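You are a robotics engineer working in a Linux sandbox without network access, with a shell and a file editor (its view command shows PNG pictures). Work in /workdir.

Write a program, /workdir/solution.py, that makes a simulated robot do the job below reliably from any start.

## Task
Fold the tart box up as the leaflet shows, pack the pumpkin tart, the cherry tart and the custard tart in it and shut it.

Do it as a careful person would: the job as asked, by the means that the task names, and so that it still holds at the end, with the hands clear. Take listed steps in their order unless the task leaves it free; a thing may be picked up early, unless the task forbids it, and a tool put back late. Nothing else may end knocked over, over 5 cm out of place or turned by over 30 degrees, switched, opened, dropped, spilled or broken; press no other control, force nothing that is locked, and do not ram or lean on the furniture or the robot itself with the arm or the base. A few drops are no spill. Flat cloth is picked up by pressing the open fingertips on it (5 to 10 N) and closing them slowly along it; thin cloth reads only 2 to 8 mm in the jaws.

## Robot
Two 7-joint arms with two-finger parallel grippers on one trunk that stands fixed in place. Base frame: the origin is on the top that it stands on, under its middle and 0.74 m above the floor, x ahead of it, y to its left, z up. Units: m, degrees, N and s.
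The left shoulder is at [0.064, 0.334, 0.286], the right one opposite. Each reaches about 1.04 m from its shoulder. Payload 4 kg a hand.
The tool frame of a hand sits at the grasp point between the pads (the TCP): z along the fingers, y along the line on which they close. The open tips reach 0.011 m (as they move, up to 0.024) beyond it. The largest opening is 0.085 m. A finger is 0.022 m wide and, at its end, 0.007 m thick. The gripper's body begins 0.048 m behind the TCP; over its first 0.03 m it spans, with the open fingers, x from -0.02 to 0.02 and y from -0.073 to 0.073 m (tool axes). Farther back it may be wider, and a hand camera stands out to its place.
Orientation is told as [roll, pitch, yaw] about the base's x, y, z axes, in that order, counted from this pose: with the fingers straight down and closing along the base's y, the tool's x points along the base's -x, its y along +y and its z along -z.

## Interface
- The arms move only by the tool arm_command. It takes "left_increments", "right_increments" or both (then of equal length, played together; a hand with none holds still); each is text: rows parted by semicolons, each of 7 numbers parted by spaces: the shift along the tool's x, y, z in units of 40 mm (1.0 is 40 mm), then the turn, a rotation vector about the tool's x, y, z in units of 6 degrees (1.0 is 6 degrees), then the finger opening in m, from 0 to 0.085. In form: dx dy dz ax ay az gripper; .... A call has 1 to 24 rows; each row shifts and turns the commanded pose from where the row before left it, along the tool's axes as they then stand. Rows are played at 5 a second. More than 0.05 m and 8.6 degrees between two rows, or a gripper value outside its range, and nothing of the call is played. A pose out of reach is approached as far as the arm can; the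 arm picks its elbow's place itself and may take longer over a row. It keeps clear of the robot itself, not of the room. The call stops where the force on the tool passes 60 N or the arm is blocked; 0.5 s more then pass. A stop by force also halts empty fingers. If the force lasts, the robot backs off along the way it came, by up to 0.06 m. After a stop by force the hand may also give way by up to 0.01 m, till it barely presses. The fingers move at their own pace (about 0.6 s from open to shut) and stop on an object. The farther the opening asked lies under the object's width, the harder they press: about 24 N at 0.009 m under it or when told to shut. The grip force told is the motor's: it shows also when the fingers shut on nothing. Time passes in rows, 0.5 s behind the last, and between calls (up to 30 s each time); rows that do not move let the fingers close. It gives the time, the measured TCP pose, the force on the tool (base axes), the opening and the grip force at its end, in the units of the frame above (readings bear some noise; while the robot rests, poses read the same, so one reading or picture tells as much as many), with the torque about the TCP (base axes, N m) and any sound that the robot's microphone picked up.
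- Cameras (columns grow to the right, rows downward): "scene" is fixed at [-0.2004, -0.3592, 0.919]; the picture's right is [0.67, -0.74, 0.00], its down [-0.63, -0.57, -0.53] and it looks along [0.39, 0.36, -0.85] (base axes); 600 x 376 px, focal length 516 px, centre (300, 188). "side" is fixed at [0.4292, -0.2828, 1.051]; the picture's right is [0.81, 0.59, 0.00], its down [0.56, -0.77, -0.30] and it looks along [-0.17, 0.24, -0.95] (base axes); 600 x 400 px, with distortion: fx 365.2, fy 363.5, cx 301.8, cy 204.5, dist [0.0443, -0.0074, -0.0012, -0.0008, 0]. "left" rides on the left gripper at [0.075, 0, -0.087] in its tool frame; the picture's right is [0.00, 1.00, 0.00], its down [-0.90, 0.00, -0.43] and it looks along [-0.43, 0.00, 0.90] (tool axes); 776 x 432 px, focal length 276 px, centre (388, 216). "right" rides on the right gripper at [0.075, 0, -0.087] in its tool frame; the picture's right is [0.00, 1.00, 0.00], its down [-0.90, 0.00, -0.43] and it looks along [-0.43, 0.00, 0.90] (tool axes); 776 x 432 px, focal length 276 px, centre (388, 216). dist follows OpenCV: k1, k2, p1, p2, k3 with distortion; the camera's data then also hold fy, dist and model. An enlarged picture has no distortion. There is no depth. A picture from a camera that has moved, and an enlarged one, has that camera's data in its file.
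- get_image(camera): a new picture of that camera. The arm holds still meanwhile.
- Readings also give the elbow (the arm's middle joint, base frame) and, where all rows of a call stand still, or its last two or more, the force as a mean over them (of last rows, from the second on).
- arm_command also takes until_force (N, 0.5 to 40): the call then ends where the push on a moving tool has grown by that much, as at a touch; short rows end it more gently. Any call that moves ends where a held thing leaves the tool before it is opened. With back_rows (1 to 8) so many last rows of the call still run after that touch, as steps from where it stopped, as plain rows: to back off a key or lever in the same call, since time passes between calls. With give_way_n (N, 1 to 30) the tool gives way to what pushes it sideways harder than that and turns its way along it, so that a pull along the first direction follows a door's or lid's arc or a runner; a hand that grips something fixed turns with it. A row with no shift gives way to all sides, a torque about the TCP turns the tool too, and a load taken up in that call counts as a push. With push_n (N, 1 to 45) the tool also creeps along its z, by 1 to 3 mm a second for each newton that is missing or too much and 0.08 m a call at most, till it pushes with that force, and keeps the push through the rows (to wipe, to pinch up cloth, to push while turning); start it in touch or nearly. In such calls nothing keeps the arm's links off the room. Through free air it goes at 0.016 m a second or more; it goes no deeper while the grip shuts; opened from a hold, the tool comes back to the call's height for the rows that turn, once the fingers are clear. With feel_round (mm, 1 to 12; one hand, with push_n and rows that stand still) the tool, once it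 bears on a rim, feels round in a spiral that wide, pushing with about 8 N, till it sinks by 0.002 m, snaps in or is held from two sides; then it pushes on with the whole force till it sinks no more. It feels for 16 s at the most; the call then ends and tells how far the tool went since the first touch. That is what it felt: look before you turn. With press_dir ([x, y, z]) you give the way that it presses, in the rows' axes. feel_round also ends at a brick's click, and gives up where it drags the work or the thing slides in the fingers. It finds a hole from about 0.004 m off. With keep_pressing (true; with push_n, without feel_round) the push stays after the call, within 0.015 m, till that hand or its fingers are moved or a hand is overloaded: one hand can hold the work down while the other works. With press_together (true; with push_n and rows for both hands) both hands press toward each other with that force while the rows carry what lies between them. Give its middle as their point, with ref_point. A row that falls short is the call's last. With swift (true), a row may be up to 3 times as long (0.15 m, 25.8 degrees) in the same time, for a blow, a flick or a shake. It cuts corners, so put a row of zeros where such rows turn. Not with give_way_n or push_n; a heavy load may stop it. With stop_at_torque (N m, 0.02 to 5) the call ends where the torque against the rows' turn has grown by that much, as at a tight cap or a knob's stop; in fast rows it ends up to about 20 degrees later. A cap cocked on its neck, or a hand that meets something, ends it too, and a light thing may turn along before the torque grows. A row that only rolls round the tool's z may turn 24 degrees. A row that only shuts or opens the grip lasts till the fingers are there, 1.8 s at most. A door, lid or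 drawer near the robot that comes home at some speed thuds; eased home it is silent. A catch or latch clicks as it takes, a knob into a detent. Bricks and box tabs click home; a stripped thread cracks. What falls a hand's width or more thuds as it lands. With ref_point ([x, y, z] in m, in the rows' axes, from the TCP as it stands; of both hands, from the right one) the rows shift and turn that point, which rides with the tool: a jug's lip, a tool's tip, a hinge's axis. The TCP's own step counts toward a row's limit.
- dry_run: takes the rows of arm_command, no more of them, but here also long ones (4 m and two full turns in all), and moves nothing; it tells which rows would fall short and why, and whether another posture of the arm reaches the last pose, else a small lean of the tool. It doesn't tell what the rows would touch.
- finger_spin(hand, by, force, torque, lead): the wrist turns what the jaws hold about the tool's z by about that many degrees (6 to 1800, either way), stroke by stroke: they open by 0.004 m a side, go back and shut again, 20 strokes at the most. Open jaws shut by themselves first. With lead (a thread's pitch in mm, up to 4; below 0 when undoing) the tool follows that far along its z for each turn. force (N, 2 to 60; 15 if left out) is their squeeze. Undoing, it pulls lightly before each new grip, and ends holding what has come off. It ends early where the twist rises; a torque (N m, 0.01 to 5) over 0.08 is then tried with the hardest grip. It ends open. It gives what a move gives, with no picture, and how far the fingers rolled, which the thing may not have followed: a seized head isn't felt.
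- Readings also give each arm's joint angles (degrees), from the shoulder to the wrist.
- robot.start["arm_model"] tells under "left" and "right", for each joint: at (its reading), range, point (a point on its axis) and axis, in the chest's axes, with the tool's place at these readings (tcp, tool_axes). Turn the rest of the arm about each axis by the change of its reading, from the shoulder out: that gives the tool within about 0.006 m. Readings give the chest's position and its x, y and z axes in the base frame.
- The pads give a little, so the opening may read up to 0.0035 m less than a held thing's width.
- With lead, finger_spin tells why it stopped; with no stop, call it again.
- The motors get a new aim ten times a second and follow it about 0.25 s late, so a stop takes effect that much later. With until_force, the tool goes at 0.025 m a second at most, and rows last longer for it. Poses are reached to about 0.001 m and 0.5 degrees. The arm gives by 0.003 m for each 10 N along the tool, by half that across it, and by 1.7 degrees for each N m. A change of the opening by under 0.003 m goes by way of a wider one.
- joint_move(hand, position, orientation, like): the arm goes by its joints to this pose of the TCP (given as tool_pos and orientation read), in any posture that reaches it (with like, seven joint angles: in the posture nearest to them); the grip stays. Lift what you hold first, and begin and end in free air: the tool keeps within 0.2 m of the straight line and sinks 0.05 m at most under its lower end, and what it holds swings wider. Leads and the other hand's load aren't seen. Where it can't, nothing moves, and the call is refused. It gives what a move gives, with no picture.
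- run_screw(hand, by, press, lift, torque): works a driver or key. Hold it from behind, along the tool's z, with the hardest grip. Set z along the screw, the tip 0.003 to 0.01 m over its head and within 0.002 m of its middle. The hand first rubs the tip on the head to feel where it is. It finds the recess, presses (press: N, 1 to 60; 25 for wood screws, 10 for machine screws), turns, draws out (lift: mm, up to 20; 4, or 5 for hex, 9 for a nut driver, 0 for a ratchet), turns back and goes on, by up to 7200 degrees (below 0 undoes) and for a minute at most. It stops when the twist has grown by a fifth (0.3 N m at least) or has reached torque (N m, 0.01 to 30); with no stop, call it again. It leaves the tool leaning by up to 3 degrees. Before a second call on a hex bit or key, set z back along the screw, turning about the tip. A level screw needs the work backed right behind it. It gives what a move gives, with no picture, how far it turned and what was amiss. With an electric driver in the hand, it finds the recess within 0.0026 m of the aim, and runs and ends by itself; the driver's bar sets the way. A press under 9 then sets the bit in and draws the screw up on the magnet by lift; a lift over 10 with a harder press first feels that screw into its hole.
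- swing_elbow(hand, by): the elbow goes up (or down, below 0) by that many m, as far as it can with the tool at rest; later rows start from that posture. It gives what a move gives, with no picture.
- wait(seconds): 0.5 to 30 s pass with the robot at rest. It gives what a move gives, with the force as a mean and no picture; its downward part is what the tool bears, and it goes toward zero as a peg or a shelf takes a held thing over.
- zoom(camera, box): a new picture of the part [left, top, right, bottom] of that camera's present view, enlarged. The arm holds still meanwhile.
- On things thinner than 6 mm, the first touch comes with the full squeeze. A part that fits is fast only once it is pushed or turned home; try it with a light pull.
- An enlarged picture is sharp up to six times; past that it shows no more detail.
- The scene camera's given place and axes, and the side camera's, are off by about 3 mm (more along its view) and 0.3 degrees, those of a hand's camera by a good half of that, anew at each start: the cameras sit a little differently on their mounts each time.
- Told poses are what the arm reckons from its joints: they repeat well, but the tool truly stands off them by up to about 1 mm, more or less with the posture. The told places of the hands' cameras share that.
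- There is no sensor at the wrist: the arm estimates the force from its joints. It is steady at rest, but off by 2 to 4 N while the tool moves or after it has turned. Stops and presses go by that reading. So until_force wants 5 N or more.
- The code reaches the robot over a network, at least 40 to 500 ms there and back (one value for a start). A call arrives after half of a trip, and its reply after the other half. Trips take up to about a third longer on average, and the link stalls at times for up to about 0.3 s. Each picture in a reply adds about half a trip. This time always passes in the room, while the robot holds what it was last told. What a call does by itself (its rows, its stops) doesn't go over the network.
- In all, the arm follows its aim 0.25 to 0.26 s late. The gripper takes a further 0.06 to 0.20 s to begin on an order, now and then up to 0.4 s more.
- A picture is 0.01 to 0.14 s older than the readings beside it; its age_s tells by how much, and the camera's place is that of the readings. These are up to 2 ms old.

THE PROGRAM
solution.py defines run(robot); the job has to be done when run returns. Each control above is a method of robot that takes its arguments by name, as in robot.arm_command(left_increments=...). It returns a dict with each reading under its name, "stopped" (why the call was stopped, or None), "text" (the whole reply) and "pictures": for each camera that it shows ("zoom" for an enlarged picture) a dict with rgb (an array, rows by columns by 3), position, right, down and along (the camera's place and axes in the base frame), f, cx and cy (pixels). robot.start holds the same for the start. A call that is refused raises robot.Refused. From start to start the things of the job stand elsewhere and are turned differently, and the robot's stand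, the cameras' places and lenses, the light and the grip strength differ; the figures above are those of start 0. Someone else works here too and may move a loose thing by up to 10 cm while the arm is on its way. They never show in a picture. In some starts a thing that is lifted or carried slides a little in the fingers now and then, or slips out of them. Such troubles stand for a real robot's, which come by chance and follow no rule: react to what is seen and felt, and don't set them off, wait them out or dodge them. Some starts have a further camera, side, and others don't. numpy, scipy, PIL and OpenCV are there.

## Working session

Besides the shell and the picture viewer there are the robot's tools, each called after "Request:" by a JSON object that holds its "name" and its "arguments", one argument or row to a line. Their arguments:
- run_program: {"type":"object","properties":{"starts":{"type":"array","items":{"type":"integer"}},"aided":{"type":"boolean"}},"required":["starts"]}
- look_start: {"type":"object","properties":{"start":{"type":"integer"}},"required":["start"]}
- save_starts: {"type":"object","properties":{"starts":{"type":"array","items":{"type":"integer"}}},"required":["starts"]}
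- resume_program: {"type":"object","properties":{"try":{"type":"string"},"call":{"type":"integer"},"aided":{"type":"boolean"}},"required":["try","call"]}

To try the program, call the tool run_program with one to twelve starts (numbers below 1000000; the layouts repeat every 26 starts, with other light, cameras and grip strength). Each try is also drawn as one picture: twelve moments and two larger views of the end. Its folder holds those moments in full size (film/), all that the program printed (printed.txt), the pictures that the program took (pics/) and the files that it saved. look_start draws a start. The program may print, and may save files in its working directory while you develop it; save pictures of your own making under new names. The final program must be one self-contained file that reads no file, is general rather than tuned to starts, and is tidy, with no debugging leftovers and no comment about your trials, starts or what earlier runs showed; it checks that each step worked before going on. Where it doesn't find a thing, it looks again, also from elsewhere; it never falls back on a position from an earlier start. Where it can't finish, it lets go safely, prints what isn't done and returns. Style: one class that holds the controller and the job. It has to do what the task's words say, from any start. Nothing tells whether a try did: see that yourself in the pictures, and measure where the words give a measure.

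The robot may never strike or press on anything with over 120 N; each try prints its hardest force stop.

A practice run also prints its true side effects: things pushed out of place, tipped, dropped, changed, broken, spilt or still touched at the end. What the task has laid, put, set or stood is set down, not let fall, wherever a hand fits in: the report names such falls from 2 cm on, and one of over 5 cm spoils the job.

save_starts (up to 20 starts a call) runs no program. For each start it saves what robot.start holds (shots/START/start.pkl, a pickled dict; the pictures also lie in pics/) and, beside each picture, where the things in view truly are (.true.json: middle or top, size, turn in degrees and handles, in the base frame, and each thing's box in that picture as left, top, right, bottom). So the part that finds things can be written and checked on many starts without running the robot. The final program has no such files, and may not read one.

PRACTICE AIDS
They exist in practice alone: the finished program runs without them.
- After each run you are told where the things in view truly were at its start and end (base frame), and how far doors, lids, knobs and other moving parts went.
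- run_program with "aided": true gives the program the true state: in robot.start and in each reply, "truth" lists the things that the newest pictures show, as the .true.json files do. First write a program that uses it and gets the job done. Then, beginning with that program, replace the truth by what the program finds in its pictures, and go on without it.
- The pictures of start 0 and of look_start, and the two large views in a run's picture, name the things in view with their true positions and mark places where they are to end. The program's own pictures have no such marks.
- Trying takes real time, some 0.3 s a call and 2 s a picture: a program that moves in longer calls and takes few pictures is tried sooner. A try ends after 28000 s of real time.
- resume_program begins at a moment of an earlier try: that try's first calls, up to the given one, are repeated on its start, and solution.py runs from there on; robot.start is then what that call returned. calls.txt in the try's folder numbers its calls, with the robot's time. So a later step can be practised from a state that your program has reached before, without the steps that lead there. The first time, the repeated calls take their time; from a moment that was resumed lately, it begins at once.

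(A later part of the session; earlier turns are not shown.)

View /workdir/runs/104_start264/film.png

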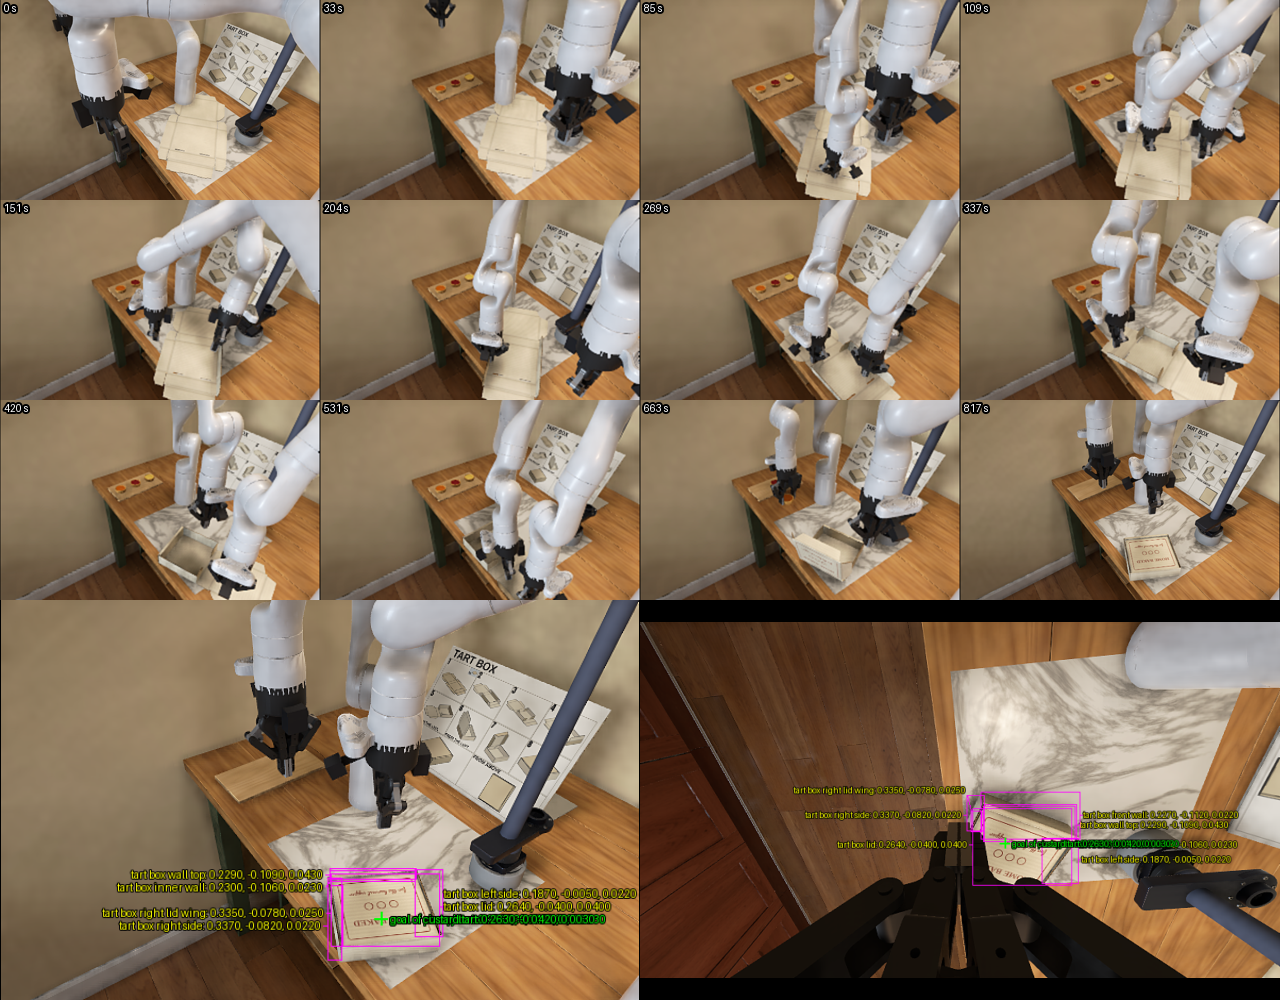

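View /workdir/runs/104_start272/film.png

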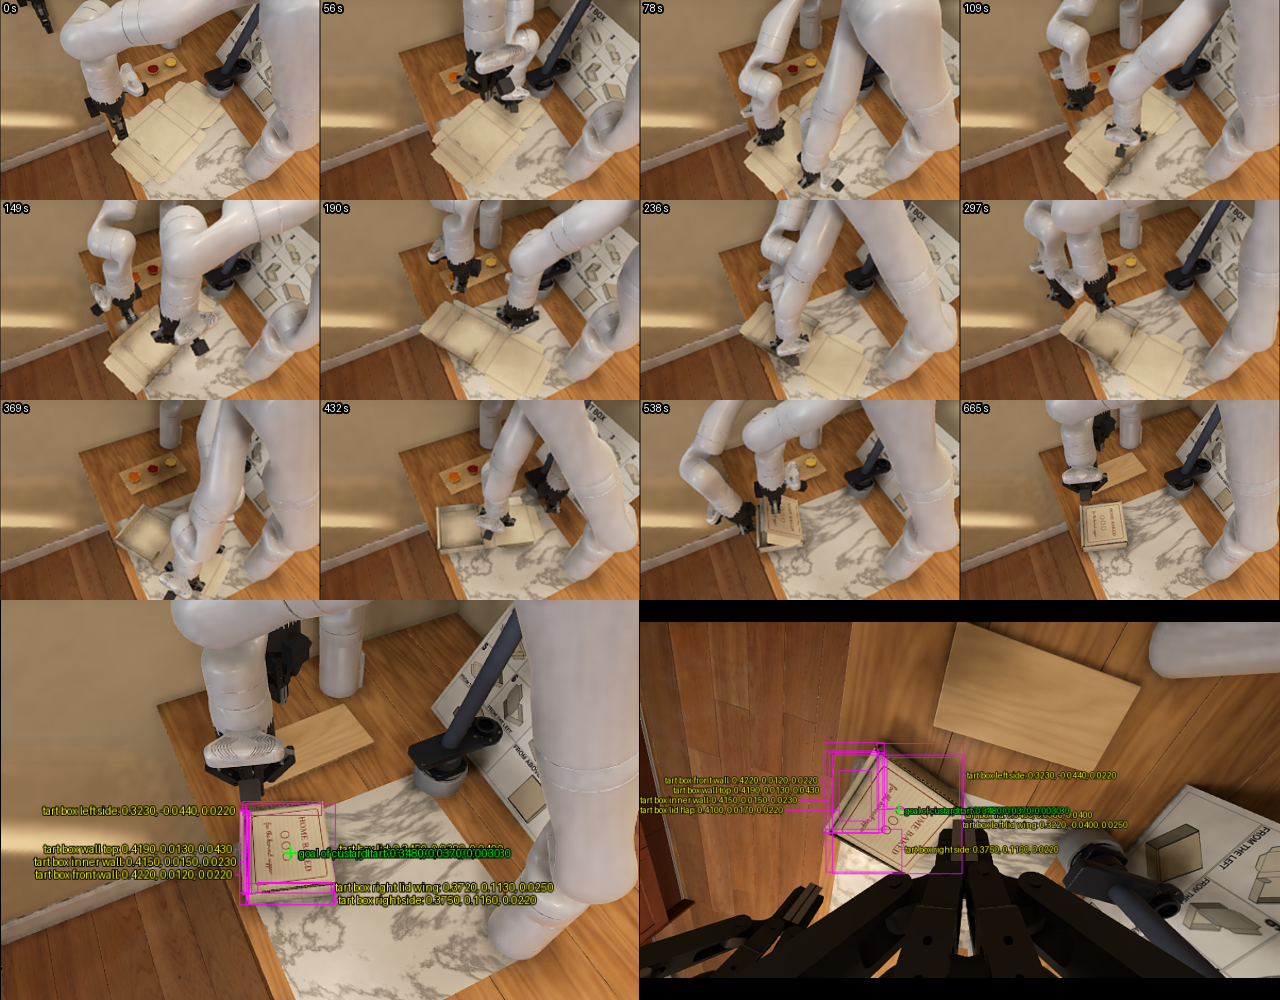

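View /workdir/runs/104_start274/film.png

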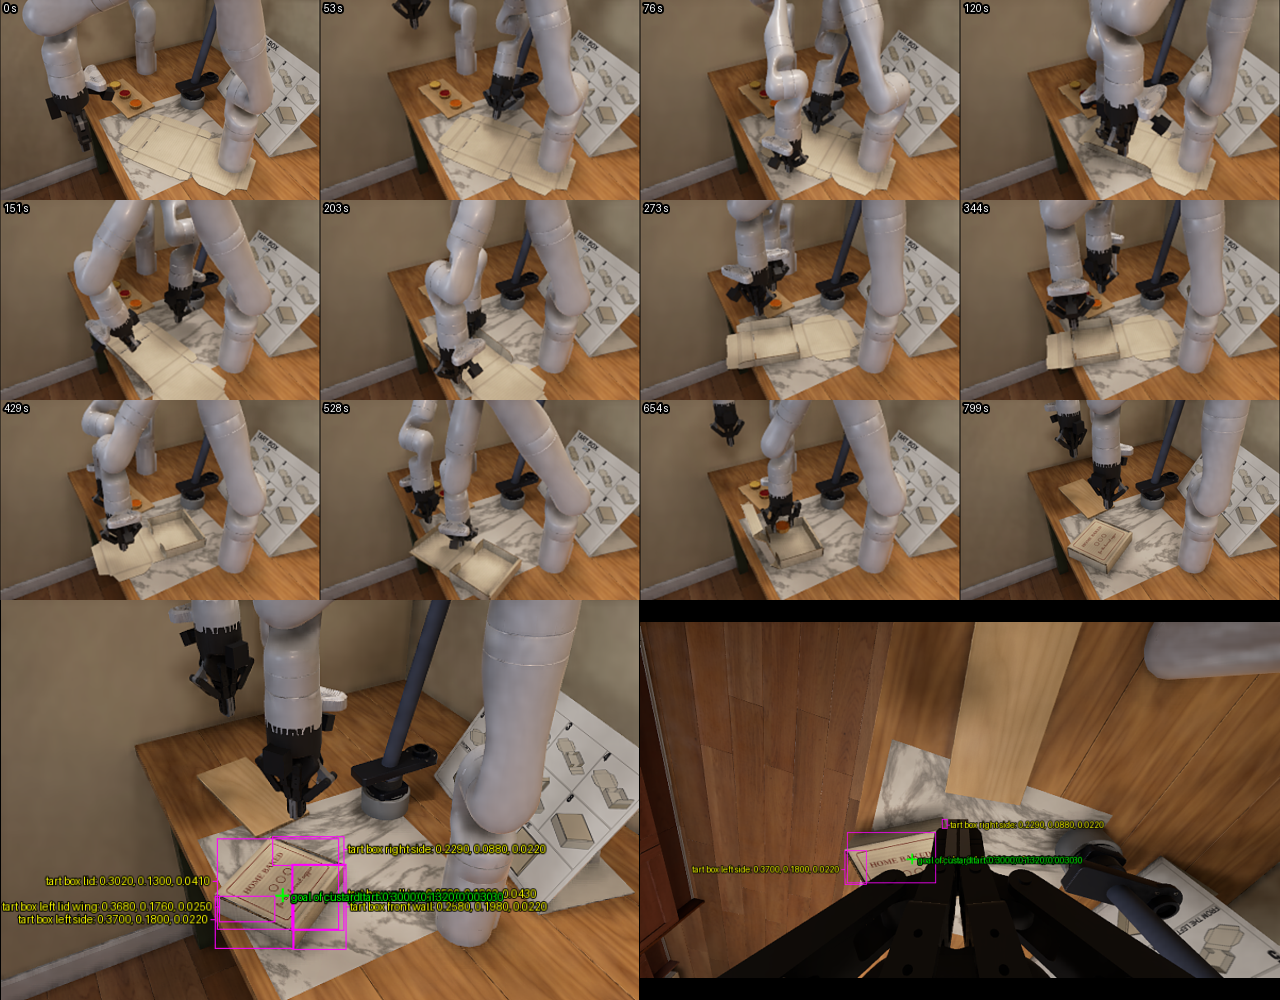

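```bash
cd /workdir; timeout 40 python - <<'E'
import glob
from PIL import Image, ImageDraw
S=[255,257,259,262,266,268,270]
W=Image.new('RGB',(4*420,2*270))
for i,s in enumerate(S):
    f=sorted(glob.glob(f'runs/104_start{s}/film/*.png'))[-1]
    im=Image.open(f).convert('RGB').resize((420,270)); ImageDraw.Draw(im).text((4,4),str(s),fill='yellow')
    W.paste(im,((i%4)*420,(i//4)*270))
W.save('/tmp/ends104.png')
E
sed -n '200,203p' runs/104_start264/calls.txt | cut -c1-250; for s in 255 257 259 262 264 266 268 270 272 274; do echo "$s $(grep -ciE 'thud|left the tool|leaves|slip' runs/104_start$s/calls.txt) $(wc -c < runs/104_start$s/printed.txt)"; done
```

```text
200 379.6 s get_image
201 379.9 s get_image
202 381.6 s arm_command
203 383.1 s arm_command
255 0 0
257 0 0
259 0 0
262 0 0
264 0 0
266 0 0
268 0 0
270 0 0
272 0 0
274 0 0
```

View /tmp/ends104.png

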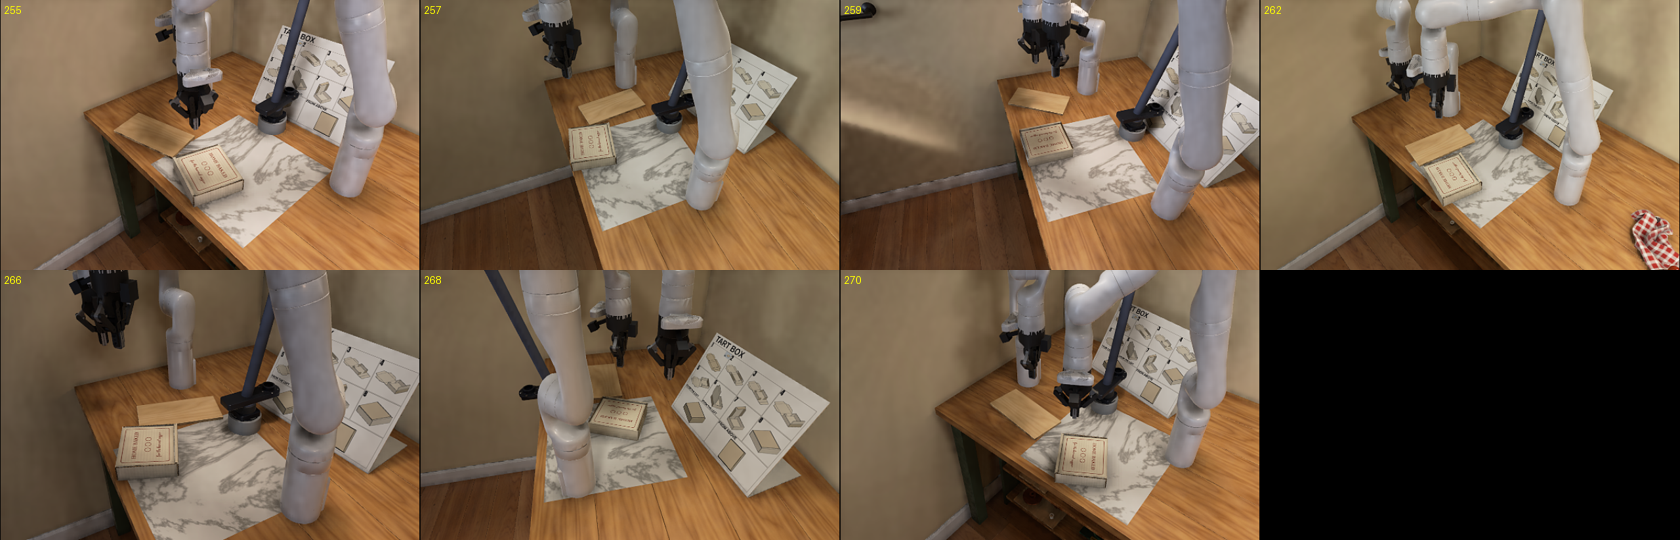

